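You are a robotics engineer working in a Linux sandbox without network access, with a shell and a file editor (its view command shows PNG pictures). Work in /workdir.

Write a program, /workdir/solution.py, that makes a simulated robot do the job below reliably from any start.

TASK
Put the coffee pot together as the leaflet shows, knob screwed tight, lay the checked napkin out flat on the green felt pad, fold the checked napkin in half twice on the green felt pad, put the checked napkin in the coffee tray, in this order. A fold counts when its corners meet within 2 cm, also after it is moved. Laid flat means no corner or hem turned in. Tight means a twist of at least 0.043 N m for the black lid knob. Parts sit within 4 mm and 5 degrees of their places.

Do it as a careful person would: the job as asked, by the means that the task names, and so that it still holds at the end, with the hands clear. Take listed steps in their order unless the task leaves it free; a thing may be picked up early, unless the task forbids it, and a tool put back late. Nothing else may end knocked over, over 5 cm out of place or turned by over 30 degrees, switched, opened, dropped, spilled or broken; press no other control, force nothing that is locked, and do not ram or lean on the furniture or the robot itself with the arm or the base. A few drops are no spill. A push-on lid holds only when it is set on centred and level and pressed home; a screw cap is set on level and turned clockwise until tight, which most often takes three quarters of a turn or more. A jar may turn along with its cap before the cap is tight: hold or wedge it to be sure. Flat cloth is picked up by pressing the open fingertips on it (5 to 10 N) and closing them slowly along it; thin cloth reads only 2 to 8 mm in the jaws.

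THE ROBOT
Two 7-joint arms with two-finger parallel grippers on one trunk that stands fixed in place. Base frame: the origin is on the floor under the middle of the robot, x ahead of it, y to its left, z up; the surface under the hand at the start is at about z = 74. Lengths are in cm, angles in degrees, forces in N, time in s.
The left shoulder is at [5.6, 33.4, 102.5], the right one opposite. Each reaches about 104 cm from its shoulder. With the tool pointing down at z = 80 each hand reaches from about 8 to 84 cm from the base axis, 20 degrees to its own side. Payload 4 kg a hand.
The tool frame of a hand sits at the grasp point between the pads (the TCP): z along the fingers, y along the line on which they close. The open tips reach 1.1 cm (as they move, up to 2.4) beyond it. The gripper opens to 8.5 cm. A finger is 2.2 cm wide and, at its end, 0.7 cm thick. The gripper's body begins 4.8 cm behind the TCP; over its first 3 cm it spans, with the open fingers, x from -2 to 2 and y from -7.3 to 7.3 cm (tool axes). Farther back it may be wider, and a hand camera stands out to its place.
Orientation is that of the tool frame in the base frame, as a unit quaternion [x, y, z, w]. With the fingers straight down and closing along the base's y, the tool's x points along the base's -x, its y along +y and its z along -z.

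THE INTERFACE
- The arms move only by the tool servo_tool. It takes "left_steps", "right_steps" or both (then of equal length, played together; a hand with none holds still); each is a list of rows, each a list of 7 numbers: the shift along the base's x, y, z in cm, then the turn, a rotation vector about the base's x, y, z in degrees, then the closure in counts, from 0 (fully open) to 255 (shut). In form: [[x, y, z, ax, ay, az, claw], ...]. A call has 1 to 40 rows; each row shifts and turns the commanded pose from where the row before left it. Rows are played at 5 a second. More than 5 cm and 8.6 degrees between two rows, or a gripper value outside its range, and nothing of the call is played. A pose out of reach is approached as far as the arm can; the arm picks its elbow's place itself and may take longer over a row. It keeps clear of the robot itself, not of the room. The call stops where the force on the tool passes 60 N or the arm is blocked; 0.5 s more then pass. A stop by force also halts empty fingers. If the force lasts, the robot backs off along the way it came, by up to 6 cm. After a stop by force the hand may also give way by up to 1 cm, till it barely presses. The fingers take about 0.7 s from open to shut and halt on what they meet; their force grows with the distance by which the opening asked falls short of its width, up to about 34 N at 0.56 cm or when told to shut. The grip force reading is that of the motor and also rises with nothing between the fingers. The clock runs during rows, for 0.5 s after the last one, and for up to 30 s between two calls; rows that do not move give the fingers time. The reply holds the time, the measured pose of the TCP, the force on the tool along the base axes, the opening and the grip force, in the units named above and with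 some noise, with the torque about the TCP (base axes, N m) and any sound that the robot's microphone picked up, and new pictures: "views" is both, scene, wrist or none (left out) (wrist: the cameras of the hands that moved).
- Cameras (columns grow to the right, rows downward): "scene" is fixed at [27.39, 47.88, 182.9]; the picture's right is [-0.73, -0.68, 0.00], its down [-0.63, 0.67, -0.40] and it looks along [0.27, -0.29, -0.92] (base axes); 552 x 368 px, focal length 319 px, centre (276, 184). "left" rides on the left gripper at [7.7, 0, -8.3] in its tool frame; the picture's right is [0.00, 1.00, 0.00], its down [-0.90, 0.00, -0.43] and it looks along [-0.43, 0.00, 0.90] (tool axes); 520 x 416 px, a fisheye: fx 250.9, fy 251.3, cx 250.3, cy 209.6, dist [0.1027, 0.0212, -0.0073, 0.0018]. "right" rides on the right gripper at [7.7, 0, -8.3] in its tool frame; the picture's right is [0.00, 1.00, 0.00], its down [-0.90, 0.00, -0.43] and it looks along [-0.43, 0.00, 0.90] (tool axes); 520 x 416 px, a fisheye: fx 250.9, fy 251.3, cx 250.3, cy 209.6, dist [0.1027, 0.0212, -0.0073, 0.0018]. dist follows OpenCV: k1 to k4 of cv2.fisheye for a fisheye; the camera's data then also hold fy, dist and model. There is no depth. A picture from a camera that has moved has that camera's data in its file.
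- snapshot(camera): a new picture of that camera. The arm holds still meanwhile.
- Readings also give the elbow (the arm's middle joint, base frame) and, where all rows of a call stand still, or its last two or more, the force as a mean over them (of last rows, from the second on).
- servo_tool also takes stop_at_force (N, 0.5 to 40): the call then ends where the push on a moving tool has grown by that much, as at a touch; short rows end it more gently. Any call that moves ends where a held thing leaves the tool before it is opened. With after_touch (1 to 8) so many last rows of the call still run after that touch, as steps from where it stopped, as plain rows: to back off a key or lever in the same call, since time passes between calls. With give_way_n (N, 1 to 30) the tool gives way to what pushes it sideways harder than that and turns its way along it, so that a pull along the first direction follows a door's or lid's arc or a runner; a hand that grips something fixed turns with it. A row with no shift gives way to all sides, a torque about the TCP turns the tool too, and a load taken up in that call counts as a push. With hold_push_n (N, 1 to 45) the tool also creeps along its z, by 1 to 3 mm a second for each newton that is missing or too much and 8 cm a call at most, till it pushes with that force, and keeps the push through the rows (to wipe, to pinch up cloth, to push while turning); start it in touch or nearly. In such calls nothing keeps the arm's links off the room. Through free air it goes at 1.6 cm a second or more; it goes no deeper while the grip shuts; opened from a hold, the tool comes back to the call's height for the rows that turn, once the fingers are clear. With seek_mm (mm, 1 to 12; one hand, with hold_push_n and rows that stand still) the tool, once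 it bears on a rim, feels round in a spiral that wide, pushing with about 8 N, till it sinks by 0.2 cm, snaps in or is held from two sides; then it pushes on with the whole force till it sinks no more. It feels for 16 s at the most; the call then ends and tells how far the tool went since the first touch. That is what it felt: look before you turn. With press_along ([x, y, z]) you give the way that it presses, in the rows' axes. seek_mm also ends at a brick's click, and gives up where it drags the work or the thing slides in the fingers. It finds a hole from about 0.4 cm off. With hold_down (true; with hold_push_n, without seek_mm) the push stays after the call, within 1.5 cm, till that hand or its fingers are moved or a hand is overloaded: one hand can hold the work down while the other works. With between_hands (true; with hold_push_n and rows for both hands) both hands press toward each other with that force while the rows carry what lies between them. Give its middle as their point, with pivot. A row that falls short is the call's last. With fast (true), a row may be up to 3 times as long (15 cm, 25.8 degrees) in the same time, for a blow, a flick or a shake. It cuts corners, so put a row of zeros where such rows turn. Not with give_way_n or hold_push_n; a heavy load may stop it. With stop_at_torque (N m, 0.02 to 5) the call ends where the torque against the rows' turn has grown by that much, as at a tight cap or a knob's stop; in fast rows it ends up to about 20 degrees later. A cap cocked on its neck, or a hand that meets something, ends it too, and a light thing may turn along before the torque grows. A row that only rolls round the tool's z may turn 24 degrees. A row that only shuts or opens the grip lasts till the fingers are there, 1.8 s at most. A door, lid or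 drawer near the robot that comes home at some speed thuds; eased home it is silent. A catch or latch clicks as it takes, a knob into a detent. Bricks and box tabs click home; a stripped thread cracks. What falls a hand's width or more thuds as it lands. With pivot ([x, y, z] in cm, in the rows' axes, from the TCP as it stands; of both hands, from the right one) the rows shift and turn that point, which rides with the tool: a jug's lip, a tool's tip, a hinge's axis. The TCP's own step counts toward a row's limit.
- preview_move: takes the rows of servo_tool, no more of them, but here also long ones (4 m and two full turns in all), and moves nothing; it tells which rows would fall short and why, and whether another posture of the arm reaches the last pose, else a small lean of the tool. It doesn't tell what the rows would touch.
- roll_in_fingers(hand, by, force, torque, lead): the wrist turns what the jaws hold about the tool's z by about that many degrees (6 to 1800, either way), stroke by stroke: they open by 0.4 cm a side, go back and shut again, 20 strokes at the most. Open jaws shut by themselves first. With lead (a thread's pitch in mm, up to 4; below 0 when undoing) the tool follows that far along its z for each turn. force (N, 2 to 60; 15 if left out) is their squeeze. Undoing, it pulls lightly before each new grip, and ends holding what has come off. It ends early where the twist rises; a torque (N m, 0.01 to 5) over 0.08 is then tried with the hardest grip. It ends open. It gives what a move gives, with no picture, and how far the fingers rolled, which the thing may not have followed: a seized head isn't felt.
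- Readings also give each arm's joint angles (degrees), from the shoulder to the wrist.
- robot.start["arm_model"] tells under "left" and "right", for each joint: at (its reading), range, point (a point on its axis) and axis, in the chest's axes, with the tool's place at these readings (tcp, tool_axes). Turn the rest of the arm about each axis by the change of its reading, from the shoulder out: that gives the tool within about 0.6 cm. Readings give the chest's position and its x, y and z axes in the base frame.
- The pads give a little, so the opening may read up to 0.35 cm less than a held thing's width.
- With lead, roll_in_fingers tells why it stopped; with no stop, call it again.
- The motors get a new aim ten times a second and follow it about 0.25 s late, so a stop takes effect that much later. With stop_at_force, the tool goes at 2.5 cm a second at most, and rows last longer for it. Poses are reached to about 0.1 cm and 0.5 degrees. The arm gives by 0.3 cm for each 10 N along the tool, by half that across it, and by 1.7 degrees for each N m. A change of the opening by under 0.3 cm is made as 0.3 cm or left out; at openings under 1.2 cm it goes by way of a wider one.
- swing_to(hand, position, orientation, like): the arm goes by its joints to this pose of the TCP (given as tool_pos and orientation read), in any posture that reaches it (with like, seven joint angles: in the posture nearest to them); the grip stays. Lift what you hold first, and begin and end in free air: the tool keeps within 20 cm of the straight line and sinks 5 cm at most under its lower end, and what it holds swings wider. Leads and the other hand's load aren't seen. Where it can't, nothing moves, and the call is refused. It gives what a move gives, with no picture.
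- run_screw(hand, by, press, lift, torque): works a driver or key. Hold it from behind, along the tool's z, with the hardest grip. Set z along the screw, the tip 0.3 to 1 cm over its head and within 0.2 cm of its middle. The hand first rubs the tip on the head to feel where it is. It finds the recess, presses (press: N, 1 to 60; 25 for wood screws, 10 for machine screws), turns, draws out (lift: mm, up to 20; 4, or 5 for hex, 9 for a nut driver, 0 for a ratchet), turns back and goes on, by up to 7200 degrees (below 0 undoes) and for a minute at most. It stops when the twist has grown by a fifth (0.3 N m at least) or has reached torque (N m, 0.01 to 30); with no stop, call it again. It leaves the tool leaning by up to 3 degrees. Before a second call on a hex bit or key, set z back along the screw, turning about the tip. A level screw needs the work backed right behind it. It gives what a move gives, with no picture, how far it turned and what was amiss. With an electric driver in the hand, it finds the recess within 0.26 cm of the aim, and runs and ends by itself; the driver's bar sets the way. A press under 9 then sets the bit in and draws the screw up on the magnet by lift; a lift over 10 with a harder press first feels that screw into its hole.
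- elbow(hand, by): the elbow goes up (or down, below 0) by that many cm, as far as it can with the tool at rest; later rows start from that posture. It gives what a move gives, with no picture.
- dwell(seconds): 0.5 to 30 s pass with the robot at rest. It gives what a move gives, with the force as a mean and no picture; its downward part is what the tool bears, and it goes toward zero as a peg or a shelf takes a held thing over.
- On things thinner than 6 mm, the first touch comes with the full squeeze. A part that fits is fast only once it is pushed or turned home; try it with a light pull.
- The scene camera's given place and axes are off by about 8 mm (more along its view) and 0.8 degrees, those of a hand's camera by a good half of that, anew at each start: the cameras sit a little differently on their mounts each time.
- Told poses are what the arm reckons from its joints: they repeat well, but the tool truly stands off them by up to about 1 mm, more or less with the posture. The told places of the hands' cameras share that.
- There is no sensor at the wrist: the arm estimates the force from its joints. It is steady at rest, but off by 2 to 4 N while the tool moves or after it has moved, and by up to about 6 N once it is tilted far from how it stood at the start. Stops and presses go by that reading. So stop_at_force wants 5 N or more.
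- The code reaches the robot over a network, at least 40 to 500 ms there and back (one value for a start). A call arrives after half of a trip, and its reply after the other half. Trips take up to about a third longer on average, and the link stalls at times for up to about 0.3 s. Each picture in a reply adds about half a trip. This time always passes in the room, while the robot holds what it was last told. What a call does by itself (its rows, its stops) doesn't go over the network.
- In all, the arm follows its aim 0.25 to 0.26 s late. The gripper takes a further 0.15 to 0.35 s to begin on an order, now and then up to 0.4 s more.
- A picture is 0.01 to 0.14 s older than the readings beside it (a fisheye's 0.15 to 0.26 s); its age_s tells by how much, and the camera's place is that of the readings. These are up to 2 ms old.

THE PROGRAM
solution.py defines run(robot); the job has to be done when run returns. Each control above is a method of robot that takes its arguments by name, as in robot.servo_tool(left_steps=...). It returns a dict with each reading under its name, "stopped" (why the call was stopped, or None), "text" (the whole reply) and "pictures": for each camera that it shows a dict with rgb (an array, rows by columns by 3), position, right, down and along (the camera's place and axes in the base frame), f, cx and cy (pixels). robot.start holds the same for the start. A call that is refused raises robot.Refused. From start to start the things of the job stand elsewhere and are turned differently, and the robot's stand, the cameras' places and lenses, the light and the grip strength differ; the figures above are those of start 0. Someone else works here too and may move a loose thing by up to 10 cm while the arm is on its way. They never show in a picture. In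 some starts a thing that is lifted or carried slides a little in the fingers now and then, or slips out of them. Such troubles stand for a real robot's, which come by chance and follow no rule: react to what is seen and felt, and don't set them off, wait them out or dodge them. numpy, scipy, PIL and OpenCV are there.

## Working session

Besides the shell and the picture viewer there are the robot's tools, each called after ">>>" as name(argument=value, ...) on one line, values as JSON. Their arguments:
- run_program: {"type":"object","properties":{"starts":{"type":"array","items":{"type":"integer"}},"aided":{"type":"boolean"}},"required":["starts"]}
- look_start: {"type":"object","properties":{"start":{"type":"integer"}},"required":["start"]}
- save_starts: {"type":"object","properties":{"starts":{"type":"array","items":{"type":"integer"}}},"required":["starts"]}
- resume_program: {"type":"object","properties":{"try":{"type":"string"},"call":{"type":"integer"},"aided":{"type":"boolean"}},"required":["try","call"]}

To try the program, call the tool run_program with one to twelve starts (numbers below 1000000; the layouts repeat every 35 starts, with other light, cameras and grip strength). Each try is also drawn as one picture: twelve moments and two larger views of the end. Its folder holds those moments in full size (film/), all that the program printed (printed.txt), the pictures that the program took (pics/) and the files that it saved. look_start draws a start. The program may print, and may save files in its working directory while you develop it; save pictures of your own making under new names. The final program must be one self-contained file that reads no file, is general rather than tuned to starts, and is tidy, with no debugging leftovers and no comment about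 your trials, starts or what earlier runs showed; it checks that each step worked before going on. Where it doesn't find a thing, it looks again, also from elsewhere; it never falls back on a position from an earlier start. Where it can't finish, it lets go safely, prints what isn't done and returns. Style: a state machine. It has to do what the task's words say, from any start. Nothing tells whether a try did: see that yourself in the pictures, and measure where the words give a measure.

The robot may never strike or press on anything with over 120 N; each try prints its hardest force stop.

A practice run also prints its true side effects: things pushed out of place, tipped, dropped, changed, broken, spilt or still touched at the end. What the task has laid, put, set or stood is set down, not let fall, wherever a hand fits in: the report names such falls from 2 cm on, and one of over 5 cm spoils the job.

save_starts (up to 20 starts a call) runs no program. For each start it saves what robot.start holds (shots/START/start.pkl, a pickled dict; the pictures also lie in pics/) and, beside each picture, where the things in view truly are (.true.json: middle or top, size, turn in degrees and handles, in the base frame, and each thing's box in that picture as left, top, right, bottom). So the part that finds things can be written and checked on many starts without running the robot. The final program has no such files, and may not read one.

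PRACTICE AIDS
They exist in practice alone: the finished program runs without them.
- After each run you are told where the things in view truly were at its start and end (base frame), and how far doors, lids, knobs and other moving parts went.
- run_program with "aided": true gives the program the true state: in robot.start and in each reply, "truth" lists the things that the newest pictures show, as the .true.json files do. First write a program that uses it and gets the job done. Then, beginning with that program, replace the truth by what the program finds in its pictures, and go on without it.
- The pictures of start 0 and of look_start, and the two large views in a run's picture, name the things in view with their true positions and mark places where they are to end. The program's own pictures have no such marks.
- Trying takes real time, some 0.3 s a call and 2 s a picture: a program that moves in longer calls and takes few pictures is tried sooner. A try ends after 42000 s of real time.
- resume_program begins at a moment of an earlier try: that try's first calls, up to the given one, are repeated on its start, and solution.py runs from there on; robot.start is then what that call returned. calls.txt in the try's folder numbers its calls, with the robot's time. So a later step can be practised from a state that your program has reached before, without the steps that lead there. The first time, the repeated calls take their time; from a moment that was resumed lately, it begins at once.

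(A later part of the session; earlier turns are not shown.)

```bash
cd /workdir; cat src/d_table.py src/f_cloth.py src/z_dev.py; cat dev/x_cloth.py; cat dev/mk.sh
```

```text
# ---------------------------------------------------------------- the pad and the tray

class Rectangle(namedtuple("Rectangle", "centre yaw size")):
    """An upright rectangle on the table; size is along yaw and across it."""

    @classmethod
    def around(cls, xy):
        centre, size, yaw = cv2.minAreaRect(np.asarray(xy, np.float32))
        swapped = round((yaw - wrap(yaw, 90)) / 90) % 2
        return cls(np.array(centre), wrap(yaw, 90), np.array(size[::-1] if swapped else size))

    @property
    def axes(self):
        return heading(np.array([self.yaw, self.yaw + 90]))

    def place(self, local):
        return self.centre + np.asarray(local) @ self.axes

    @property
    def corners(self):
        return self.place(self.size / 2 * np.array([[-1, -1], [1, -1], [1, 1], [-1, 1]]))

    def beyond(self, xy):
        """How far places lie outside; negative inside."""
        return (np.abs((np.asarray(xy)[..., :2] - self.centre) @ self.axes.T) - self.size / 2).max(-1)

    def sides(self, count):
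        """Points along the four sides, and the outward direction at each."""
        normals = np.repeat(heading(np.arange(4) * 90), count, 0)
        along = np.tile(np.linspace(-0.88, 0.88, count), 4)[:, None] * normals[:, ::-1]
        return self.place((normals + along) * self.size / 2), normals @ self.axes


def find_pad(view):
    """The green patch on the table, roughly, or None."""
    chart = Chart(view.on_plane(view.middle, PAD_TOP), 60, 0.4)
    rgb, seen = view.colours(at(chart.xy, PAD_TOP))
    green = largest(chart.depth(seen & (chart.blur(greenness(rgb), 0.4) > 0.1)) > 1.0)
    if green.sum() * chart.cell ** 2 < 300:
        return None
    return Rectangle.around(chart.xy[chart.depth(~green) < 1.0])


def calibrate(views, pad):
    """Fits a camera's mount and the pad to the pad's edges as seen with the hand turned several ways.

    Returns the mount, the pad and the typical misfit.
    """
    def rectangle(state):
        return Rectangle(state[6:8], state[8], state[9:])

    def misfit(state, edges):
        gaps = []
        for view, pixels in zip(views, edges):
            view.remount(state[:6])
            gaps.append(rectangle(state).beyond(view.on_plane(pixels, PAD_TOP)))
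        return np.concatenate(gaps + [0.1 * state[:6]])

    state = np.r_[np.zeros(6), pad.centre, pad.yaw, pad.size]
    for reach in (2.0, 1.0, 0.7):
        points, outward = rectangle(state).sides(40)
        edges = []
        for view in views:
            view.remount(state[:6])
            pixels, found = falling_edges(view, at(points, PAD_TOP), at(outward, 0), reach,
                                          lambda rgb: rgb[..., 1] - rgb[..., 0], 6)
            beside, _ = view.colours(at(points[:, None] + outward[:, None] * [[-reach], [reach]], PAD_TOP))
            edges.append(pixels[found & (greenness(beside[:, 0]) > 0.08) & (blueness(beside[:, 1]) < 0.1)])
        fit = least_squares(misfit, state, args=(edges,), loss="cauchy", f_scale=reach / 8)
        state = fit.x
    return state[:6], rectangle(state), np.median(np.abs(fit.fun)) if len(fit.fun) > 150 else np.inf


TRAY_SIZE, TRAY_RIM, TRAY_FLOOR = np.array([22.5, 21.0]), TABLE + 3.0, TABLE + 0.5


def find_tray(view, centre, pad, within=30, least=1.2):
    """The tray, known by its light, narrow rim around wood yellower than the table; None if it is not in sight."""
    chart = Chart(centre, 36, 0.2)
    rgb, seen = view.colours(at(chart.xy, TRAY_RIM))
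    seen &= pad.beyond(chart.xy) > 0
    light = lightness(rgb)
    ridge = seen * np.tanh((chart.blur(light, 0.15) - chart.blur(light, 0.7)) / 0.06)
    yellow = seen * np.tanh((yellowness(rgb) - np.median(yellowness(rgb)[seen])) / 0.05)
    best, best_value = None, 0.0
    for yaw in range(-90, 90, 2):
        beyond = Rectangle(np.zeros(2), yaw, TRAY_SIZE).beyond(Chart((0, 0), 16, chart.cell).xy)
        rim, floor = np.abs(beyond + 0.3) < 0.25, beyond < 0
        match = cv2.filter2D(ridge, -1, rim / rim.sum()) + cv2.filter2D(yellow, -1, floor / floor.sum())
        place, value = chart.peak(match * (norm(chart.xy - centre) < within))
        if value > best_value:
            best, best_value = Rectangle(place, yaw, TRAY_SIZE), value
    note("tray", best, best_value)
    return best if best_value > least else None


# ---------------------------------------------------------------- seeing the napkin

SIDE, CHECK, STRIPE = 31.2, 3.9, 1.1
CURLED = 0.6  # so much of a corner's tip is missing from the outline where it does not lie flat
HALO = 0.25  # by which the light cloth outshines the dark felt around it

# A point of the outline: the bearing from it into the cloth, how much it looks like a corner of the napkin
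# (0 to 1), and how many of that corner's two hems are striped.
Tip = namedtuple("Tip", "place inward likeness stripes")


class Quadrangle(namedtuple("Quadrangle", "corners hems missing waviness")):
    """Corners, anticlockwise from the near right one; side lengths; how much of each corner's tip is not
    seen; and how far the outline strays from the sides."""

    @property
    def centre(self):
        return self.corners.mean(0)

    @property
    def middles(self):
        return (self.corners + np.roll(self.corners, -1, 0)) / 2

    @property
    def yaw(self):
        return float(wrap(bearing(np.roll(self.corners, -1, 0) - self.corners), 90).mean())


def cloth_mask(chart, rgb, seen, on_pad):
    """The cells that hang together with the napkin's red stripes and are neither felt nor wood; None if none."""
    rgb = chart.blur(rgb, 0.12)
    red, light = redness(rgb), lightness(rgb)
    stripes = seen & (red - chart.blur(red, 0.9) > 0.012) & (red > np.median(red[seen & ~on_pad]) + 0.03)
    stripes &= largest(chart.depth(~stripes) < 1.7)
    if stripes.sum() * chart.cell ** 2 < 12:
        return None
    away = chart.depth(~stripes)
    felt = on_pad & (greenness(rgb) > 0.5 * np.percentile(np.r_[greenness(rgb)[on_pad & seen], 0.2], 90))
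    labels = np.full(seen.shape, cv2.GC_PR_BGD, np.uint8)
    labels[chart.depth(away < 2.2) > 1.9] = cv2.GC_PR_FGD
    labels[chart.depth(away < 2.0) > 2.6] = cv2.GC_FGD
    labels[(away > 5.5) | felt | ~seen] = cv2.GC_BGD
    features = np.clip(np.stack([60 * light - 150, 110 + 600 * yellowness(rgb), 110 + 400 * red], -1), 0, 255)
    cv2.grabCut(features.astype(np.uint8), labels, None, None, None, 3, cv2.GC_INIT_WITH_MASK)
    on_wood = (labels % 2 == 1) & ((away < 1) | (light > np.percentile(light[stripes], 20) - 0.2))
    mask = np.where(on_pad, seen & ~felt & (away < 5.5), on_wood)
    return ndimage.binary_fill_holes(largest(chart.blur(mask, 0.22) > 0.5))


class Cloth:
    """The napkin as one picture shows it from above."""

    def __init__(self, view, centre, room):
        self.view = view
        self.chart = chart = Chart(centre, 34, 0.15)
        ground, pad = at(chart.xy, PAD_TOP + 0.1), room.pad
        rgb, seen = view.colours(ground)
        x, y = np.moveaxis(chart.xy - pad.centre, -1, 0)
        table = (x > -pad.size[0] / 2 - 2) & ((x < 24) | (y < -14))
        clear = (np.abs(room.tray.beyond(chart.xy)) > 1.2) & (chart.depth(chart.blur(blueness(rgb), 0.4) < 0.2) > 1.0)
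        self.mask = cloth_mask(chart, rgb, seen & table & clear, pad.beyond(chart.xy) < -0.3)
        if self.mask is None:
            raise Trouble("the napkin is not in sight")
        self.red = redness(rgb)
        self.cells = chart.xy[self.mask]
        self.area, self.centre = len(self.cells) * chart.cell ** 2, self.cells.mean(0)
        self.outline = chart.xy[self.mask & (chart.depth(self.mask) < 1.2 * chart.cell)]
        self.whole = chart.read(chart.depth(seen), self.outline).min() > 0.5

    def tips(self):
        """The points of the outline, sharpest first."""
        reach = 3.0
        disc = norm(Chart((0, 0), reach, self.chart.cell).xy) < reach
        angles = 360 * self.chart.read(cv2.filter2D(self.mask.astype(np.float32), -1, disc / disc.sum()), self.outline)
        tips = []
        while angles.min() < 155:
            place = self.outline[np.argmin(angles)]
            tips.append(self.match_corner(place, bearing(self.cells[norm(self.cells - place) < 5.5].mean(0) - place)))
            angles[norm(self.outline - place) < 3.5] = 360
        return tips

    def match_corner(self, place, inward):
        """Lays the pattern of each of the napkin's corners, with its two hems, over this point of the outline."""
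        cell, before, size, play = 0.25, 4, 42, 12
        along = (np.arange(size) - before + 0.5) * cell
        u, v = np.meshgrid(along, along, indexing="ij")
        body = (np.minimum(u, v) > 0.2) & (u + v > 3)
        hems = np.sign(np.minimum(u, v)) * (np.abs(np.abs(np.minimum(u, v)) - 0.65) < 0.35) * (u + v > 3)
        lines = [(along % CHECK < STRIPE) if striped else (along % CHECK > CHECK - STRIPE) for striped in (0, 1)]
        wide = (np.moveaxis(np.indices((size + play + 6,) * 2), 0, -1) - before - play + 0.5) * cell
        red = np.where(self.mask, np.clip(self.red, *np.percentile(self.red[self.mask], [20, 95])),
                       np.median(self.red[self.mask]))
        best = Tip(place, float(inward), 0.0, 0)
        for angle in inward + np.arange(-24, 25, 3):
            points = place + wide @ heading(np.array([angle - 45, angle + 45]))
            edges = cv2.matchTemplate(self.chart.read(self.mask, points), np.float32(hems / (hems > 0).sum()), cv2.TM_CCORR)
            patch = self.chart.read(red, points)
            for first, second in itertools.product((0, 1), (0, 1)):
                pattern = np.float32(lines[first][:, None] + 1.0) * np.float32(lines[second] + 1.0)
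                match = cv2.matchTemplate(patch, pattern, cv2.TM_CCOEFF_NORMED, mask=body.astype(np.uint8))
                likeness = float((np.nan_to_num(match, posinf=0) * np.maximum(edges, 0)).max())
                if likeness > best.likeness:
                    best = best._replace(likeness=likeness, stripes=first + second)
        return best

    def quadrangle(self):
        """Where the outline's four sides meet if they are drawn on straight, and how the outline departs from them."""
        corners = Rectangle.around(self.outline).corners
        for band in (3.5, 1.5, 0.8):
            corners = np.array([self.meeting_point(corners[k], corners[[k - 1, (k + 1) % 4]], band) for k in range(4)])
        hems = np.roll(corners, -1, 0) - corners
        offsets = self.outline[:, None] - corners
        off_hem = np.abs(np.einsum("nkd,kd->nk", offsets, heading(bearing(hems) + 90))).min(1)
        between = norm(offsets).min(1) > 4.5
        corners += np.sqrt(2) * HALO * unit(corners.mean(0) - corners)
        return Quadrangle(corners, norm(hems) - 2 * HALO, norm(offsets).min(0), off_hem[between].max(initial=0))

    def meeting_point(self, corner, neighbours, band):
        normals, levels = [], []
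        for span in neighbours - corner:
            axes = heading(bearing(span) + np.array([0, 90]))
            along, aside = ((self.outline - corner) @ axes.T).T
            near = (along > 0.11 * norm(span)) & (along < 5 + 0.3 * norm(span)) & (np.abs(aside) < band)
            if near.sum() < 12:
                return corner
            slope, offset = np.polyfit(along[near], aside[near], 1)
            normals.append(axes[1] - slope * axes[0])
            levels.append(normals[-1] @ corner + offset)
        return np.linalg.lstsq(normals, levels)[0]


def find_again(before, after, place, expected, reach, turned=0.0, half=5.0):
    """Where the cloth around a place has got to in a later view, by its pattern and its hems, and how alike it looks."""
    def pattern(view, frame, size):
        local = Chart((0, 0), size, cell).xy
        red = redness(view.colours(at(frame.place(local), place[2]))[0])
        check = red[np.abs(local).max(-1) < CHECK / 2]
        return np.float32(np.clip((red - check.mean()) / (check.std() + 1e-4), -1.6, 1.6))

    cell, there = 0.1, Rectangle(expected, turned, None)
    match = cv2.matchTemplate(pattern(after, there, half + reach), pattern(before, Rectangle(place[:2], 0, None), half), cv2.TM_CCOEFF_NORMED)
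    shift, likeness = Chart((0, 0), reach, cell).peak(match)
    if not turned: note("drift", shift, likeness)
    return there.place(shift * (likeness > 0.4)), likeness


# ---- development only
import pickle as _pk, time as _tm, traceback as _tb
_LOG=[]; _F=open('log.txt','w'); _T0=_tm.time(); TRUTH={}; _CLK=[0]
def note(*a):
    s=' '.join(np.array2string(x,precision=2,suppress_small=True,max_line_width=300).replace('\n','') if isinstance(x,np.ndarray) else f'{x:.2f}' if isinstance(x,float) else str(x) for x in a)
    _F.write(f'[{_CLK[0]:.0f}|{_tm.time()-_T0:.0f}] '+s+'\n'); _F.flush()
class _Spy:
    def __init__(s,r):
        s._r=r; s.Refused=r.Refused; s.start=dict(r.start); s.n=0
        if 'left_tool_pos' not in s.start: s.start.update(r.dwell(seconds=.5)); s.n=1
        if 'arm_model' not in s.start: s.start['arm_model']=_MODEL
        s._truth(s.start)
    def _truth(s,r):
        t=r.get('truth')
        if isinstance(t,dict): t=t.get('things')
        for a in t or []: TRUTH[a['name']]=a
    def __getattr__(s,k):
        f=getattr(s._r,k)
        def g(**kw):
            r=f(**kw); s.n+=1; s._truth(r)
            if k!='snapshot' and 'clock' in r:
                _CLK[0]=r['clock']
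                hs=[h for h in('left','right') if h+'_steps' in kw or kw.get('hand')==h] or ['left','right']
                note(f'   #{s.n}',k,{a:b for a,b in kw.items() if 'steps' not in a and a not in('orientation','like','position','hand')} or '',*[f"|{h[0]} {r[h+'_tool_pos']} F{r[h+'_contact_force']} T{r[h+'_torque'][2]} g{r[h+'_finger_gap']} q{np.round(r[h+'_joint angles']).astype(int).tolist()} E{r[h+'_elbow'][1]:.0f}" for h in hs],('STOP '+r['stopped'][:90]) if r['stopped'] else '',
                  ' / '.join(l for l in r['text'].split('\n') if not l.startswith(('left','right','clock','chest','truth')))[:400])
            return r
        return g
_pic=Rig.picture
def _picture(s,arm):
    v=_pic(s,arm); import sys
    f=sys._getframe(1); tag=[]
    while f and len(tag)<4: tag.append(f.f_code.co_name); f=f.f_back
    d=dict(v.__dict__); d['tool']=tuple(v.tool); d.pop('free'); d['rgb']=cv2.imencode('.png',v.rgb)[1]
    _LOG.append(dict(view=d,arm=arm.name,mount=arm.mount.copy(),tag=getattr(s,'tag',None) or '<'.join(tag),truth=dict(TRUTH),call=s.robot.n)); note(f'   #{s.robot.n} pic',len(_LOG)-1,arm.name,_LOG[-1]['tag'])
    return v
Rig.picture=_picture
_NAMES={'pot':'blue enamel pot','filter chamber':'filter chamber','tamper':'coffee tamper','water sieve':'water sieve','lid':'enamel lid','knob':'black lid knob'}
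def err(part,centre,arm=None):
    t=TRUTH.get(_NAMES[part.name]); return None if t is None else np.r_[(centre-t['centre'])@(np.eye(3) if arm is None else arm.axes),t['tilt']]
def _wrap(cls):
    import functools
    r=cls.run
    class C(Counter):
        def __setitem__(s,k,v): note('STATE',k,v); Counter.__setitem__(s,k,v)
    def run(s): s.visits=C(); return r(s)
    cls.run=run
_wrap(Machine)
_print=print
def print(*a): note('PRINT',*a); _print(' '.join(map(str,a))[:110] if 'Error' not in str(a) else a[0])
_run=run
def run(robot):
    try: _run(_Spy(robot))
    except Exception: note(_tb.format_exc()); print(_tb.format_exc()[-600:])
    finally: _pk.dump(_LOG,open('log.pkl','wb')); note('end'); _F.flush()
_MODEL={'left': {'point': [[6.0, 33.0, -12.84], [5.62, 33.38, 0.0], [13.08, 41.57, 17.9], [20.69, 48.84, 36.13], [36.96, 36.12, 33.21], [45.36, 29.88, 31.55], [45.38, 29.89, 14.81]], 'tcp': [45.4, 29.91, 0.6]}, 'right': {'point': [[6.0, -33.0, -12.84], [6.3, -33.45, 0.0], [11.54, -30.74, 20.2], [15.99, -27.03, 40.44], [29.9, -12.36, 35.34], [37.18, -5.12, 32.73], [37.25, -5.12, 15.98]], 'tcp': [37.31, -5.14, 1.78]}}
def keep(rig): note('KEEP',repr(dict(pad=[np.array(a).tolist() for a in rig.room.pad],tray=[np.array(a).tolist() for a in rig.room.tray],mounts=[a.mount.tolist() for a in rig.arms],posts={k:[(np.array(p[0]).tolist(),float(p[1]),float(p[2])) for p in v] for k,v in rig.room.posts.items()})))
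def report(what,shape):
    c=np.array(TRUTH.get('checked napkin',{}).get('own_corners',np.zeros((4,3)))); d=np.sort(norm(c[:,None]-c)[np.triu_indices(4,1)])
    note(what,'gaps',d[:2] if what=='FOLD1' else d[-1],'hems',shape.hems,'miss',shape.missing,shape.waviness,c)
def NAP(): return np.array(TRUTH.get('checked napkin',{}).get('own_corners',np.zeros((4,3))))
def shot(rig,arm,what):
    rig.tag='trial'; rig.picture(arm); rig.tag=None; c=NAP(); note('TRIAL',what,[a.gap for a in rig.arms],c)
def both(rig,what,arms):
    if PICS:
        rig.tag='trial'
        for a in arms: rig.picture(a)
    rig.tag=None; note('TRIAL',what,[a.gap for a in rig.arms],NAP())
def watch(rig,what):
    if PICS>1 and what=='turn': rig.travel(rig.left, viewpoint(at(rig.right.pos, TABLE), 45, -90, 50 * heading(-90)))
    if PICS>1 and what=='hang': rig.travel(rig.left, rig.left.within_reach(viewpoint(at(rig.room.tray.centre, TABLE+8), 48, -70, 60 * heading(-70))))
    both(rig,what,rig.arms if PICS>1 else [rig.right])
PICS=globals().get('PICS',1)

PICS=1
def fake_pot(rig):
    t=TRUTH['blue enamel pot']; c=np.array(t['centre'][:2])
    rig.room.posts['pot']=[(c,5.5,86.),(c,4.6,94),(c,1.5,97)]+[(c+o*heading(t['yaw']),1.5,86.) for o in(-8.7,-6.5,6.5,8.7)]
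def assemble(self):
    fake_pot(self.rig); keep(self.rig); return self.spread
Job.assemble=assemble; Job.patience=1; Spreading.patience=18; EdgeWork.patience=9
#!/bin/bash
# usage: mk.sh [experiment files]  -> dev build of solution.py
cd /workdir; cat $(ls src/[a-y]_*.py) "$@" src/z_dev.py > solution.py; cat $(ls src/[a-y]_*.py) > dev/lib.py; python3 -m py_compile solution.py && wc -l solution.py
```

```bash
cd /workdir; cat src/n_cloth.py
```

```text
# ---------------------------------------------------------------- handling the napkin

# A pinch of cloth: the middle between the fingertips, the bearing along which they close, their opening, the roll
# that sets the finger behind that bearing a little lower, and how far the wrist is to turn afterward.
Nip = namedtuple("Nip", "place across gap roll rotation", defaults=(0.0, 0.0))


def fingertips_at(point, axes, gap):
    """The goal that has the middle between the fingertips over the point, and their edges at its height."""
    return Goal(point - tip_length(gap) * axes[:, 2] + np.abs(axes[2, :2]) @ [1.1, 0.5] * UP, axes, gap)


def holds_cloth(arm):
    return arm.asked_gap == SHUT and 0.05 < arm.gap < 1.5


class ClothWork(Machine):
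    """The moves that the machines which handle the napkin share."""

    def __init__(self, rig):
        super().__init__(rig)
        self.pad = rig.room.pad
        self.lookouts = itertools.cycle([self.pad.centre, self.room.tray.centre, *self.pad.place([(-5, -32), (-8, 20)])])

    def ease(self, arm, goal):
        """How well a goal suits the arm; below zero it is out of reach or too near something."""
        camera = (goal.pos + WRIST_AND_CAMERA @ goal.axes.T)[:, 2].min() - PAD_TOP
        return min(arm.slack(goal), self.room.clearance(arm.outline(goal)) - 1.0, camera - 1.0, 2.0)

    def holding_goal(self, arm, tips, yaw, lean=(0, 0)):
        """The goal with the fingertips there that suits the arm, and leans as nearly as it can by lean."""
        changes = [np.zeros(2)] + [tilt * heading(way) for tilt in (12, 24, 36, 48) for way in range(0, 360, 45)]
        goals = [(norm(change), fingertips_at(tips, attitude(yaw, lean + change), SHUT)) for change in changes]
        return max(goals, key=lambda option: self.ease(arm, option[1]) - option[0] / 30)[1]

    def hover(self, goals):
        for arm in sorted(goals, key=lambda arm: norm(arm.pos[:2] - self.pad.centre)):
            self.rig.travel(arm, arm.within_reach(goals[arm]._replace(pos=goals[arm].pos + 6 * UP)))

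    def check_hold(self, arms):
        if not all(map(holds_cloth, arms)):
            raise Trouble("the fingers do not hold the cloth")

    def bear(self, paths, **options):
        """Carries the cloth along {arm: goals}. Cloth that settles in the jaws stops the robot, so it sets out again."""
        for _ in range(4):
            stopped = self.rig.move(paths, **options)
            if not stopped:
                return
            if max(norm(arm.force) for arm in paths) > 12:
                break
            paths = {arm: path[int(np.argmin([norm(goal.pos - arm.pos) for goal in path])):] for arm, path in paths.items()}
            paths = {arm: path[-min(map(len, paths.values())):] for arm, path in paths.items()}
        raise Trouble(stopped)

    def release(self, arms):
        """Opens the fingers, with the lower one staying where it is, and draws them back."""
        paths = {}
        for arm in arms:
            opened = arm.pos + 1.3 * arm.axes[2, 1] * arm.axes[:, 1]
            clear = opened - 4.5 * arm.axes[:, 2]
            paths[arm] = [arm.within_reach(Goal(pos, arm.axes, 2.8)) for pos in [opened] * 4 + [clear, clear + 3 * UP]]
        self.bear(paths, step=1.0)

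    def shove(self, poses, touches, gap=SHUT, yaw=0):
        """Slides the cloth through the poses (x, y, yaw), pressing lightly at {arm: place on the cloth}."""
        frames = [Rectangle(pose[:2], pose[2], None) for ends in itertools.pairwise(poses) for pose in np.linspace(*ends, 4)]
        paths = {arm: [fingertips_at(at(frame.place(touch), PAD_TOP + 0.25), attitude(frame.yaw + yaw), gap) for frame in frames]
                 for arm, touch in touches.items()}
        self.hover({arm: path[0] for arm, path in paths.items()})
        self.rig.move({arm: [Goal(path[0].pos + UP), path[0]] for arm, path in paths.items()})
        self.rig.move({arm: [path[0]] * 2 + path for arm, path in paths.items()}, step=1.0, hold_push_n=7)
        self.rig.move({arm: [Goal(arm.pos + 5 * UP)] for arm in paths})

    def view_napkin(self):
        self.park(self.rig.left)
        lean = np.interp(self.room.napkin[0], [64, 88], [8, 30])
        return self.rig.look(self.rig.right, viewpoint(at(self.room.napkin - [4, 0], PAD_TOP), 42, 0, (lean, 0)))

    def look_at_cloth(self):
        """Looks where the napkin is expected, and from there on until all of it is in the picture."""
        for _ in range(4):
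            view = self.view_napkin()
            try:
                cloth = Cloth(view, self.room.napkin, self.room)
            except Trouble:
                self.room.napkin = next(self.lookouts)
                continue
            astray, self.room.napkin = norm(cloth.centre - self.room.napkin), cloth.centre
            if astray < (15 if cloth.whole else 4):
                return cloth
        raise Trouble("the napkin is not in sight")

    def abandon(self):
        """Sets down whatever cloth is still held before it lets go."""
        holders = [arm for arm in self.rig.arms if holds_cloth(arm) and arm.pos[2] > PAD_TOP + 8]
        for height in range(5, 25, 3) if holders else ():
            onto_table = max(self.pad.centre[0] - 8 - min(arm.pos[0] for arm in holders), 0)
            goals = {arm: arm.goal._replace(pos=at(arm.pos[:2] + [onto_table, 0], PAD_TOP + height)) for arm in holders}
            if all(self.ease(arm, goal) > 0 for arm, goal in goals.items()):
                self.rig.move({arm: [goal] for arm, goal in goals.items()}, step=2)
                break
        super().abandon()

    def recover(self):
        self.abandon()
        for arm in self.rig.arms:
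            self.park(arm)
        return self.begin


class Spreading(ClothWork):
    """Lifts the napkin by ever better points and lays it out again, until it lies flat on the pad."""

    patience = 36

    def __init__(self, rig):
        super().__init__(rig)
        self.cloth = self.shape = self.plan = None
        self.misses = self.strokes = 0
        self.areas = []
        self.chance = np.random.default_rng(0)

    def nip_at(self, tip):
        """A pinch of the very tip, with one finger beside the cloth; after a miss, askew or with both fingers on it."""
        inside, skew, gap, roll = ((1.6, 0, 4.6, 2.5), (1.5, 25, 5, 2), (1.5, -25, 5, 2), (4, 45, 4, 0))[self.misses % 4]
        return Nip(tip.place + inside * heading(tip.inward + skew * (roll > 0)), tip.inward + skew, gap, roll)

    def worth(self, one, other):
        """How good two tips are to lift the napkin by: best are the two ends of one hem."""
        span = other.place - one.place
        beside = np.mean((self.cloth.cells - one.place) @ heading(bearing(span) + 90) > 0)
        beside = min(beside, 1 - beside)
        if not 17 < norm(span) < 38 or beside > 0.3:
            return -np.inf
        corners = np.clip((np.array([one.likeness, other.likeness]) - 0.3) / 0.45, 0, 1)
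        one_hem = corners.min() * (abs(one.stripes - other.stripes) == 1)
        return (corners.sum() + 0.5 * one_hem - 1.5 * beside + min(norm(span), 30) / 30 + 0.3 * abs(unit(span)[1])
                - (one.place[0] + other.place[0]) / 400 + 0.2 * max(self.misses - 1, 0) * self.chance.normal())

    def pinch_options(self, arm, nip):
        """(merit, goal) for each way in which the arm can make the nip."""
        ground = min(self.room.ground(nip.place + out * heading(nip.across)) for out in (-2.5, 2.5))
        for yaw, tilt in itertools.product((nip.across - 90, nip.across + 90), range(-36, 37, 12)):
            lean = tilt * heading(nip.across - 90) + nip.roll * heading(nip.across)
            goal = fingertips_at(at(nip.place, ground + 0.05), attitude(yaw, lean), nip.gap)
            ease = min(arm.slack(goal._replace(pos=goal.pos + 3 * UP)), self.ease(arm, goal))
            wound = abs(arm.unwound(yaw, nip.place) + nip.rotation + 15 * arm.side)
            if ease > 0:
                yield ease - abs(tilt) / 6 - max(wound - 100, 0) / 15, goal

    def plan_pinch(self, nips):
        """The easiest {arm: goal} for the pinches {arm: nip}; None if there is none."""
        plans = []
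        for choice in itertools.product(*(self.pinch_options(arm, nip) for arm, nip in nips.items())):
            merits, goals = zip(*choice)
            plans.append((sum(merits), dict(zip(nips, goals))))
        return next((goals for _, goals in sorted(plans, key=lambda plan: -plan[0]) if room_between(goals) > 1), None)

    def plan_lay(self, one, other):
        """The pinches of two tips, and how far each hand then turns for the napkin to trail toward the robot."""
        for left, right in sorted(((one, other), (other, one)), key=lambda pair: -pair[0].place[1]):
            swing = wrap(90 - bearing(left.place - right.place))
            turned_over = (self.cloth.centre - right.place) @ heading(-swing) > 0
            nips = {self.rig.left: self.nip_at(left), self.rig.right: self.nip_at(right)}
            rotations = {arm: swing - turned_over * np.clip(2 * wrap(nip.across + swing), -80, 80) for arm, nip in nips.items()}
            nips = {arm: nip._replace(rotation=rotations[arm]) for arm, nip in nips.items()}
            if abs(swing) < 115 and (goals := self.plan_pinch(nips)):
                note("plan", swing, turned_over)
                return goals, rotations
        return None

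    def pinch(self, goals):
        """Presses the open fingertips on the cloth at {arm: goal}, shuts them slowly and lifts a little."""
        self.misses += 1
        self.hover(goals)
        self.rig.move({arm: [goal._replace(pos=goal.pos + UP), goal] for arm, goal in goals.items()})
        for share in (0.35, 0.0):
            rows = {arm: [[0.0, 0.0, -0.001 * bool(k), 0.0, 0.0, 0.0, counts(np.interp(k, [0, 5], [arm.gap, share * goal.gap]))]
                          for k in range(8)] for arm, goal in goals.items()}
            self.rig.play(rows, hold_push_n=7)
        self.bear({arm: [Goal(goal.pos + 3 * UP)] for arm, goal in goals.items()}, step=1.5)
        note("pinched", [arm.gap for arm in goals], "variant", self.misses - 1)
        self.check_hold(goals)

    # The states.

    def begin(self):
        return self.assess

    def assess(self):
        self.cloth = cloth = self.look_at_cloth()
        self.shape = shape = cloth.quadrangle()
        note("CLOTH area", cloth.area, "open", TRUTH.get("checked napkin", {}).get("lies_open"), shape.hems, shape.missing, shape.waviness, TRUTH.get("checked napkin", {}).get("own_corners"))
        if np.abs(shape.hems - SIDE).max() < 1.5 and shape.waviness < 1.6 and shape.missing.max() < 3.5:
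            if self.pad.beyond(shape.corners).max() > -1.3 or abs(shape.yaw) > 5:
                return self.square_up
            if shape.missing.max() < (0.8 + 0.1 * self.visits["smooth"] if self.strokes else CURLED) and shape.waviness < 1.0:
                return None
            if shape.missing.max() >= CURLED and self.strokes < 2:
                return self.smooth
        self.strokes = 0
        self.areas.append(cloth.area)
        stuck = len(self.areas) > 3 and max(self.areas[-3:]) < min(self.areas[-4] + 40, 0.7 * SIDE ** 2)
        if cloth.area > 0.31 * SIDE ** 2 and not stuck:
            pairs = [(self.worth(*pair), pair) for pair in itertools.combinations(cloth.tips(), 2)]
            for worth, pair in sorted(pairs, key=lambda option: -option[0]):
                self.plan = np.isfinite(worth) and self.plan_lay(*pair)
                if self.plan:
                    note("PAIR", min(t.likeness for t in pair) > .55, *pair)
                    return self.lay_by_two
        self.areas.clear()
        return self.lay_by_one

    def lay_by_one(self):
        """Hangs the napkin from one tip, which undoes its tangles, and draws it out along the pad."""
        arm, middle = self.rig.right, self.cloth.centre
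        tips = sorted(self.cloth.tips(), key=lambda tip: -max(tip.likeness, 0.5) + (self.misses > 1) * self.chance.normal())
        nips = [self.nip_at(tip)._replace(rotation=wrap(-90 - tip.inward, 180)) for tip in tips]
        for nip in nips + [Nip(middle, bearing(arm.outward(middle)) + 90, 6)]:
            if goals := self.plan_pinch({arm: nip}):
                break
        else:
            raise Trouble("no part of the napkin is within reach")
        note("ONE", Tip(nip.place - 1.6 * heading(nip.across), float(nip.across), 0.0, 0))
        self.pinch(goals)
        yaw = yaw_and_lean(arm.axes)[0] + nip.rotation
        end = at(self.pad.centre + [-3, 14], PAD_TOP + 1)
        way = [at(nip.place, PAD_TOP + 36), end + [0, -45, 46], end + [0, -22, 23], end]
        self.bear({arm: [self.holding_goal(arm, point, yaw) for point in way[:2]]}, rest=3)
        self.check_hold([arm])
        self.bear({arm: [self.holding_goal(arm, point, yaw) for point in way[2:]]}, step=3.5)
        self.release([arm])
        self.misses = 0
        self.room.napkin = end[:2] + [0, -18]
        return self.assess

    def lay_by_two(self):
        """Hangs the napkin from two tips, pulls it taut, and draws it onto the pad over the table's edge."""
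        def abreast(*stations):
            middle = self.pad.centre + [0, min(14.7 - width / 2, -0.7)]
            return {arm: [self.holding_goal(arm, at(middle + [x, arm.side * width / 2], PAD_TOP + z), yaws[arm])
                          for x, z in stations] for arm in goals}

        rig, (goals, rotations) = self.rig, self.plan
        self.pinch(goals)
        self.room.napkin = self.pad.centre
        yaws = {arm: arm.unwound(yaw_and_lean(arm.axes)[0], arm.pos) for arm in goals}
        between = (rig.left.pos + rig.right.pos) / 2
        width = max(norm(rig.left.fingertips - rig.right.fingertips) - 2, 17)
        self.bear({arm: [arm.within_reach(Goal(at(0.95 * arm.pos + 0.05 * between, PAD_TOP + 14), arm.axes))] for arm in goals})
        self.check_hold(goals)
        yaws = {arm: np.clip(yaw + rotations[arm] + 15 * arm.side, -135, 135) - 15 * arm.side for arm, yaw in yaws.items()}
        self.bear(abreast((-8, 37)), rest=2)
        self.check_hold(goals)
        rig.move({rig.right: [Goal(rig.right.pos + [0, width - 42, 0])]}, step=0.4, stop_at_force=7)
        width = min(norm(rig.left.fingertips - rig.right.fingertips) - 0.6, 35)
        note("STRETCH", width + 0.6, rig.left.force, rig.right.force)
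        self.check_hold(goals)
        self.bear(abreast((TABLE_EDGE - 4, 36), (TABLE_EDGE - 4, 19)), step=3, rest=3)
        self.bear(abreast((-8, 7), (3, 4), (8, 2.5), (13.5, 1)), step=2.5)
        self.release(goals)
        self.misses = 0
        return self.assess

    def square_up(self):
        """Presses lightly with both hands, and so slides the napkin straight and to the middle of the pad."""
        self.shove([[*self.shape.centre, self.shape.yaw], [*self.pad.place([-1, -1.5]), self.pad.yaw]],
                   {arm: [0, 10 * arm.side] for arm in self.rig.arms})
        self.room.napkin = self.pad.centre
        return self.assess

    def smooth(self):
        """Strokes the curled corners out toward their tips, just high enough not to drag the cloth."""
        for arm, ends in ((self.rig.left, (2, 3)), (self.rig.right, (0, 1))):
            for corner in (self.shape.corners[k] for k in ends if self.shape.missing[k] >= CURLED):
                self.park(self.rig.other(arm))
                inward = unit(self.shape.centre - corner)
                goal = self.holding_goal(arm, at(corner, PAD_TOP), wrap(bearing(inward) + 90, 180))
                path = [goal._replace(pos=goal.pos + at(inside * inward, height))
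                        for inside, height in ((7, 1.5), (7, 0.35), (3, 0.35), (0, 0.25), (-1.5, 0.25), (-1.5, 3))]
                self.hover({arm: path[1]})
                self.rig.move({arm: path}, step=1.2)
        self.strokes += 1
        return self.assess
```

```bash
cd /workdir; cat src/m_job.py
```

```text
# ---------------------------------------------------------------- the state machine

class Machine:
    """Each state is a method that does one step, checks it and returns the next state."""

    patience = 8

    def __init__(self, rig):
        self.rig, self.room = rig, rig.room
        self.visits = Counter()

    def run(self):
        """Runs from the state begin to the end; False where a state has been tried too often."""
        state = self.begin
        while state is not None:
            self.visits[state.__name__] += 1
            if self.visits[state.__name__] > self.patience:
                with contextlib.suppress(Trouble, self.rig.robot.Refused):
                    self.abandon()
                return False
            try:
                state = state()
            except (Trouble, self.rig.robot.Refused) as trouble:
                print("%s: %s" % (state.__name__, trouble))
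                state = self.recover
        return True

    def abandon(self):
        for arm in self.rig.arms:
            self.free_hand(arm)

    def raise_hand(self, arm, by):
        self.rig.move({arm: [arm.within_reach(arm.goal._replace(pos=arm.pos + by * UP))]}, step=1.5)

    def free_hand(self, arm):
        """Opens the fingers a little and draws them back and up."""
        self.rig.grip(arm, min(arm.gap + 1.5, OPEN))
        self.rig.move({arm: [arm.within_reach(arm.goal._replace(pos=arm.pos - 4 * arm.axes[:, 2]))]}, step=1.5)
        self.raise_hand(arm, 5)

    def search_shift(self, state):
        """Nothing at first; then ever other and wider steps aside, for a state that looks for something."""
        return 4 * min(self.visits[state] - 1, 3) * heading(130 * self.visits[state])

    def view_tray(self, near):
        return self.rig.look(self.rig.right, viewpoint(at(near, TABLE), 40, 0, (30, 0)))

    def sight_tray(self, near):
        tray = find_tray(self.view_tray(near), near, self.room.pad)
        self.room.tray = tray or self.room.tray
        return tray

    def rest_goal(self, arm):
        beside = 0.0 if self.room.pad is None else self.room.pad.centre[1]
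        return Goal(np.array([48.0, beside + 36 * arm.side, TABLE + 34]), attitude(0, (14, 0)), OPEN)

    def park(self, arm):
        if abs(arm.axes[1, 2]) > 0.5:
            self.raise_hand(arm, max(TABLE + 26 - arm.pos[2], 0))
            self.rig.swing(arm, self.rest_goal(arm))
        if norm(arm.pos - self.rest_goal(arm).pos) > 2:
            self.rig.travel(arm, self.rest_goal(arm))
        if abs(arm.joints[2]) > 25:
            self.rig.swing(arm, self.rest_goal(arm))


class Bearings(Machine):
    """Finds the pad and calibrates both hand cameras on it."""

    def begin(self):
        for arm in self.rig.arms:
            self.rig.swing(arm, self.rest_goal(arm))
        return self.seek_pad

    def recover(self):
        return self.begin

    def seek_pad(self):
        ahead = np.array([58.0, (0, 15, -15)[(self.visits["seek_pad"] - 1) % 3], TABLE])
        self.room.pad = find_pad(self.rig.look(self.rig.right, viewpoint(ahead, 44)))
        return self.seek_pad if self.room.pad is None else self.calibrate_camera

    def calibrate_camera(self):
        arm = self.rig.left if self.rig.right.mount.any() else self.rig.right
        middle = at(self.room.pad.centre, PAD_TOP)
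        views = [self.rig.look(arm, viewpoint(middle + [0, aside * arm.side, 0], distance, yaw * arm.side, lean))
                 for aside, distance, yaw, lean in ((10, 36, 80, (8, 0)), (-10, 36, -70, (8, 0)), (0, 42, 0, (14, 0)))]
        mount, pad, misfit = calibrate(views, find_pad(views[-1]) or self.room.pad)
        if misfit > 0.1 or np.abs(mount).max() > 3:
            raise Trouble("the pad's edges do not fit")
        arm.mount, self.room.pad, self.room.napkin = mount, pad, pad.place([-5, -28])
        return self.seek_tray if arm is self.rig.right else None

    def seek_tray(self):
        if not self.sight_tray(self.room.pad.centre + [22, -32] + self.search_shift("seek_tray")):
            return self.seek_tray
        self.park(self.rig.right)
        return self.calibrate_camera


class Assembly(Machine):
    """Stacks the parts on the pot in the leaflet's order with the left hand, and screws the knob tight."""

    def __init__(self, rig):
        super().__init__(rig)
        self.arm = rig.left
        self.stack = [POT]
        self.feet = {}
        self.spout = heading(0)
        self.held = None
        self.sag = 0.0
        self.set_in = self.threaded = False

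    @property
    def part(self):
        return LEAFLET[len(self.stack) - 1]

    @property
    def stack_top(self):
        return TABLE + max(part.seat + part.height for part in self.stack)

    def record(self, part, foot):
        self.feet[part] = foot
        self.room.posts[part.name] = [(foot, part.radius, foot[2] + part.height)]
        if part is POT:
            self.room.posts[part.name] += [(foot[:2] + out * self.spout, 1.5, foot[2] + part.height)
                                           for out in (-8.7, -6.5, 6.5, 8.7)]

    def holding(self, part):
        return self.arm.asked_gap == SHUT and -0.3 < self.arm.gap - part.grasp.width < 0.5

    def held_pose(self):
        """The held part's foot and axis in the base frame."""
        foot, axis = self.held
        return self.arm.pos + self.arm.axes @ foot, self.arm.axes @ axis

    def note_held(self, foot, axis):
        self.held = (foot - self.arm.pos) @ self.arm.axes, axis @ self.arm.axes

    def carrying_goal(self, foot, yaw):
        """The goal that holds the part upright with its foot there."""
        axes = attitude(yaw)
        axis = axes @ self.held[1]
        axes = turn(unit(np.cross(axis, UP)) * np.degrees(np.arccos(np.clip(axis[2], -1, 1)))) @ axes
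        return Goal(foot - axes @ self.held[0], axes, SHUT)

    def carry(self, part, foot, yaw):
        rim = self.held[0] + part.radius * unit(np.cross(at(heading(np.arange(0, 360, 30)), 0), self.held[1]))
        self.rig.travel(self.arm, self.carrying_goal(foot, yaw), rim, (part.name,), step=3)

    def grasp_goal(self, part):
        """The most upright grasp of the part that the arm reaches with room around the hand."""
        foot, grasp, arm = self.feet[part], part.grasp, self.arm
        options = []
        for swing, side, tilt in itertools.product(range(-140, 141, 20), (1, -1), (0, 8, 16, 24)):
            yaw = bearing(arm.outward(foot)) + swing
            axes = attitude(yaw, tilt * heading(yaw))
            tips = foot + at(side * grasp.radius * heading(yaw + 90), part.height - grasp.depth + tilt / 90)
            goal = Goal(tips - tip_length(grasp.width) * axes[:, 2], axes, grasp.gap)
            room = self.room.clearance(arm.outline(goal), self.beneath(part))
            slack = arm.slack(goal._replace(pos=goal.pos + 4 * UP))
            options.append((min(room, 3) + 5 * min(slack, 0.3) - tilt / 16 - abs(swing) / 200, goal))
        return max(options, key=lambda option: option[0])[1]

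    def beneath(self, part):
        """The names of the part and of those that it stands on."""
        return [other.name for other, foot in self.feet.items() if norm((foot - self.feet[part])[:2]) < 3]

    def sight(self, view, part, half):
        """Looks for the part around where it was; how far it has moved, or None if it is not there."""
        foot = self.feet[part]
        sighting = find_part([view], part, foot, half, foot[2])
        note("sight", part.name, sighting.foot, sighting.quality)
        if sighting.quality < part.ring.least:
            return None
        self.record(part, sighting.foot)
        return norm(sighting.foot - foot)

    def take(self, part):
        """Grips the part, unless a look on the way shows that it stands elsewhere."""
        rig, arm = self.rig, self.arm
        goal = self.grasp_goal(part)
        grip = goal.pos - self.feet[part]
        on_table = self.feet[part][2] < TABLE + 1
        hovers = [Goal(part.height * UP - 4.5 * goal.axes[:, 2], goal.axes, OPEN),
                  goal._replace(pos=grip + (part.grasp.depth + 0.8) * UP)]
        for hover in hovers:
            hover = arm.within_reach(hover._replace(pos=self.feet[part] + hover.pos))
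            if hover.gap == OPEN and (not on_table or self.room.clearance(arm.outline(hover), [part.name]) < 1.5):
                continue
            rig.travel(arm, hover if on_table else hover._replace(pos=hover.pos + 2.5 * UP))
            moved = self.sight(rig.picture(arm), part, 3) if on_table else 0
            if moved is None or moved > 0.7:
                raise Trouble("the %s is not where it was" % part.name)
        goal = goal._replace(pos=self.feet[part] + grip)
        rig.go({arm: [goal._replace(pos=at(goal.pos, arm.pos[2] - 0.4)), goal]}, stop_at_force=10)
        rig.grip(arm, SHUT)
        if not self.holding(part):
            raise Trouble("the jaws read %.1f cm on the %s" % (arm.gap, part.name))
        across = (self.feet[part] - arm.pos) @ arm.axes[:, 1]
        self.note_held(self.feet[part] + arm.axes[:, 1] * (np.sign(across) * part.grasp.radius - across), UP)
        self.sag = sag_of(rig.picture(arm), part, self.held_pose()[0])
        note("gripped", part.name, arm.gap, "nominal", err(part, self.held_pose()[0] + part.height / 2 * UP, arm), self.sag)

    def lower(self, *feet):
        """Lowers the held part's foot through these places till it is borne; how far short it stopped."""
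        arm = self.arm
        grip = arm.pos - self.held_pose()[0]
        for _ in range(2):
            ahead = [foot for foot in feet[:-1] if foot[2] < self.held_pose()[0][2]] + [feet[-1]]
            self.rig.move({arm: [Goal(foot + grip) for foot in ahead]}, step=0.3, stop_at_force=7)
            if self.held_pose()[0][2] - feet[-1][2] < 0.15:
                break
        return self.held_pose()[0][2] - feet[-1][2]

    def let_go(self, part):
        foot = self.held_pose()[0]
        self.rig.grip(self.arm, part.grasp.width + 1.4)
        self.held = None
        self.record(part, foot)
        rise = part.grasp.depth + (3.5 if part is TAMPER else 1.5)
        self.raise_hand(self.arm, rise + 0.5)

    def look_down_on(self, part):
        target = at(self.feet[POT], max(self.stack_top, TABLE + part.seat + part.height))
        return self.rig.look(self.arm, viewpoint(target, 23, bearing(self.arm.outward(target))))

    # The states.

    def begin(self):
        return self.survey

    def recover(self):
        if self.held is not None and self.holding(self.part):
            return self.set_aside
        self.held = None
        self.free_hand(self.arm)
        if self.threaded:
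            return self.screw
        near_stack = POT in self.feet and norm((self.arm.pos - self.feet[POT])[:2]) < 10
        return self.inspect if near_stack else self.survey

    def abandon(self):
        if self.held is not None and self.holding(self.part):
            self.set_aside()
        super().abandon()

    def survey(self):
        middle = self.room.pad.centre + [0, 40]
        shift = 4 * heading(130 * self.visits["survey"]) * (self.visits["survey"] > 1)
        views = [self.rig.look(self.arm, viewpoint(at(middle + shift + offset, TABLE), 40, 0, lean))
                 for offset, lean in (((-8, -4), (14, 0)), ((10, -2), (25, 0)), ((0, 12), (14, 10)))]
        found = []
        for part in (POT, LID, CHAMBER, SIEVE, TAMPER, KNOB):
            if part in self.stack[1:]:
                continue
            shown = self.topmost if part is POT else part
            sighting = find_part(views, shown, middle, 32, TABLE + shown.seat * (part is POT), found)
            note("survey", part.name, sighting.foot, sighting.quality)
            if sighting.quality < shown.ring.least:
                if part in (POT, self.part):
                    return self.survey
                continue
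            found.append((part, at(sighting.foot, TABLE if part is POT else self.room.ground(sighting.foot))))
            if part is POT:
                self.spout = spout_line(views, found[0][1])
                self.shift_stack(shown, sighting.foot)
            else:
                self.record(*found[-1])
        return self.measure_pot if len(self.stack) == 1 else self.pick

    @property
    def topmost(self):
        return max(self.stack, key=lambda part: part.seat + part.height)

    def shift_stack(self, part, foot):
        """Follows the whole stack if one of its parts shows that it has been moved."""
        if POT not in self.feet:
            self.record(POT, foot)
        shift = at(foot - self.feet[part], 0)
        if norm(shift) > 0.6:
            for member in self.stack:
                self.record(member, self.feet[member] + shift)
        return norm(shift) > 0.6

    def measure_pot(self):
        moved = self.sight(self.look_down_on(POT), POT, 3)
        if moved is None:
            return self.survey
        return self.draw_pot if norm(self.overreach()) > 0.6 else self.pick

    def overreach(self):
        """The shift of the pot that lets an upright hand work on top of the stack."""
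        top = Goal(at(self.feet[POT], TABLE + 26), attitude(0))
        return self.arm.within_reach(top).pos - top.pos

    def draw_pot(self):
        shift = self.overreach()
        self.take(POT)
        start = self.arm.pos + 0.6 * UP
        self.rig.move({self.arm: [Goal(start), Goal(start + shift + 0.5 * unit(shift))]}, step=0.5)
        self.lower(at(self.held_pose()[0], TABLE))
        self.let_go(POT)
        self.record(POT, at(self.feet[POT], TABLE))
        return self.measure_pot

    def pick(self):
        if self.part not in self.feet:
            return self.survey
        self.take(self.part)
        self.rig.go({self.arm: [Goal(self.arm.pos + 2.5 * UP)]}, step=1)
        if self.part is KNOB and self.held[1][2] > -0.998:
            return self.set_aside
        return self.offer

    def set_aside(self):
        """Stands the part on the pad, to take it afresh."""
        spot = at(self.room.pad.centre + [-4, 4], PAD_TOP)
        self.carry(self.part, spot + 2 * UP, 0)
        self.lower(spot)
        self.let_go(self.part)
        self.record(self.part, spot)
        return self.survey

    def offer(self):
        """Holds the part just short of the stack, where one picture shows both."""
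        part, outward = self.part, self.arm.outward(self.feet[POT])
        self.carry(part, at(self.feet[POT][:2] - 8.5 * outward, self.stack_top + 2.5), bearing(outward))
        if not self.holding(part):
            raise Trouble("the %s has slipped out" % part.name)
        view = self.rig.picture(self.arm)
        below = find_part([view], self.topmost, self.feet[self.topmost], 11, self.feet[self.topmost][2])
        note("below", below.foot - self.feet[self.topmost], below.quality)
        if below.quality < self.topmost.ring.least:
            raise Trouble("the pot is not where it was")
        if self.shift_stack(self.topmost, below.foot):
            return self.set_aside if part is CHAMBER and norm(self.overreach()) > 0.6 else self.offer
        slid = sag_of(view, part, self.held_pose()[0]) - self.sag
        note("slid", slid)
        if slid > 0.3 and part is not KNOB:
            self.note_held(self.held_pose()[0] - slid * UP, UP)
        self.record(self.topmost, below.foot if self.topmost is not POT else (below.foot + self.feet[POT]) / 2)
        note("held", part.name, self.arm.gap, "nominal", err(part, self.held_pose()[0] + part.height / 2 * UP, self.arm))
        return self.start_thread if part is KNOB else self.seat

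    def seat(self):
        """Enters the mouth below at its middle, and comes to rest on the pot's axis."""
        part, arm = self.part, self.arm
        mouth = at(self.feet[self.topmost], self.stack_top)
        over = self.carrying_goal(mouth + 2 * UP, bearing(arm.outward(mouth)))
        self.rig.go({arm: [over]}, step=2, rest=1)
        short = self.lower(mouth + 0.3 * UP, mouth - 0.3 * UP, at(self.feet[POT], TABLE + part.seat + 0.2),
                           at(self.feet[POT], TABLE + part.seat))
        note("short", short)
        if short > (2.0 if part is TAMPER else 0.45):
            self.rig.move({arm: [over]}, step=1)
            return self.offer if self.visits["seat"] % 2 else self.set_aside
        self.let_go(part)
        self.set_in = True
        return self.inspect

    def inspect(self):
        """Looks whether the part sits in its place, or lies on top of the stack."""
        part = self.part
        view = self.look_down_on(part)
        shown = part._replace(ring=TAMPER_HEAD) if part is TAMPER else part
        seated = find_part([view], shown, self.feet[POT], 2, TABLE + part.seat)
        note("inspect", part.name, seated.foot - self.feet[POT], seated.quality, "ERR", err(part, seated.foot + part.height / 2 * UP))
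        if self.set_in and seated.quality > shown.ring.least and norm((seated.foot - self.feet[POT])[:2]) < 0.35:
            self.record(part, seated.foot)
            self.stack.append(part)
            self.visits.clear()
            self.set_in = False
            return None if part is KNOB else self.pick
        self.set_in = False
        if self.threaded:
            return self.screw
        atop = find_part([view], part, self.feet[POT], 5, self.stack_top)
        best = max(seated, atop, key=lambda sighting: sighting.quality)
        note("atop", atop.foot - self.feet[POT], atop.quality)
        if best.quality < part.ring.least:
            return self.survey
        self.record(part, best.foot)
        return self.pick

    def twist(self, angle, push):
        """Turns the knob clockwise while pressing, so that friction holds the lid."""
        count = int(angle / 12) + 1
        row = [0.0, 0.0, 0.0, *map(float, self.arm.axes[:, 2] * angle / count), counts(SHUT)]
        stopped = self.rig.play({self.arm: [[0.0] * 6 + [counts(SHUT)]] * 3 + [row] * count}, hold_push_n=push)
        if stopped:
            raise Trouble(stopped)

    def start_thread(self):
        """Sets the knob on the stud and gives it a first turn; it has caught if the lid then rises with it."""
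        rig, arm, lid = self.rig, self.arm, self.feet[LID]
        over = self.carrying_goal(at(lid, self.stack_top + 1.5), bearing(arm.outward(lid)) + STROKE / 2)
        rig.go({arm: [over._replace(pos=at(arm.pos, over.pos[2])), over]}, step=2)
        rig.settle(arm, over)
        short = self.lower(at(lid, TABLE + KNOB.seat + THREAD))
        note("short", short)
        if short > 0.2 or self.visits["start_thread"] > 1:
            rig.play({arm: [[0.0] * 6 + [counts(SHUT)]] * 3}, hold_push_n=6, seek_mm=3)
        self.twist(STROKE, 5)
        low, sag = arm.pos, sag_of(rig.picture(arm), LID, lid)
        rig.settle(arm, Goal(low + 0.7 * UP), step=0.5)
        risen = sag - sag_of(rig.picture(arm), LID, lid)
        note("risen", risen, arm.pos - low)
        if risen < 0.3:
            return self.offer
        rig.move({arm: [Goal(low + 0.1 * UP)]}, step=0.3)
        self.held, self.threaded = None, True
        return self.screw

    def screw(self):
        """Runs the knob down with a turn to spare, then presses harder: the lid slips only above the wanted twist."""
        rig, arm = self.rig, self.arm
        grip = at(self.feet[POT], TABLE + KNOB.seat + KNOB.height - 1.2 + tip_length(KNOB.grasp.width))
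        middle, loose = bearing(arm.outward(grip)), KNOB.grasp.width + 1.7
        if norm(arm.pos - grip) > 2:
            rig.travel(arm, Goal(grip + 2.5 * UP, attitude(middle), loose))
        for angle, push in [(STROKE, 5)] * 6 + [(45, 12)] * 2:
            rig.grip(arm, loose)
            rig.move({arm: [Goal(grip + push / 15 * UP, attitude(middle + angle / 2))]})
            rig.settle(arm, Goal(grip))
            rig.grip(arm, SHUT)
            if not self.holding(KNOB):
                self.threaded = False
                raise Trouble("the knob is not on the lid")
            self.twist(angle, push)
        self.note_held(at(grip, TABLE + KNOB.seat), UP)
        self.let_go(KNOB)
        self.set_in = True
        return self.inspect


STROKE = 220
THREAD = 0.3
```

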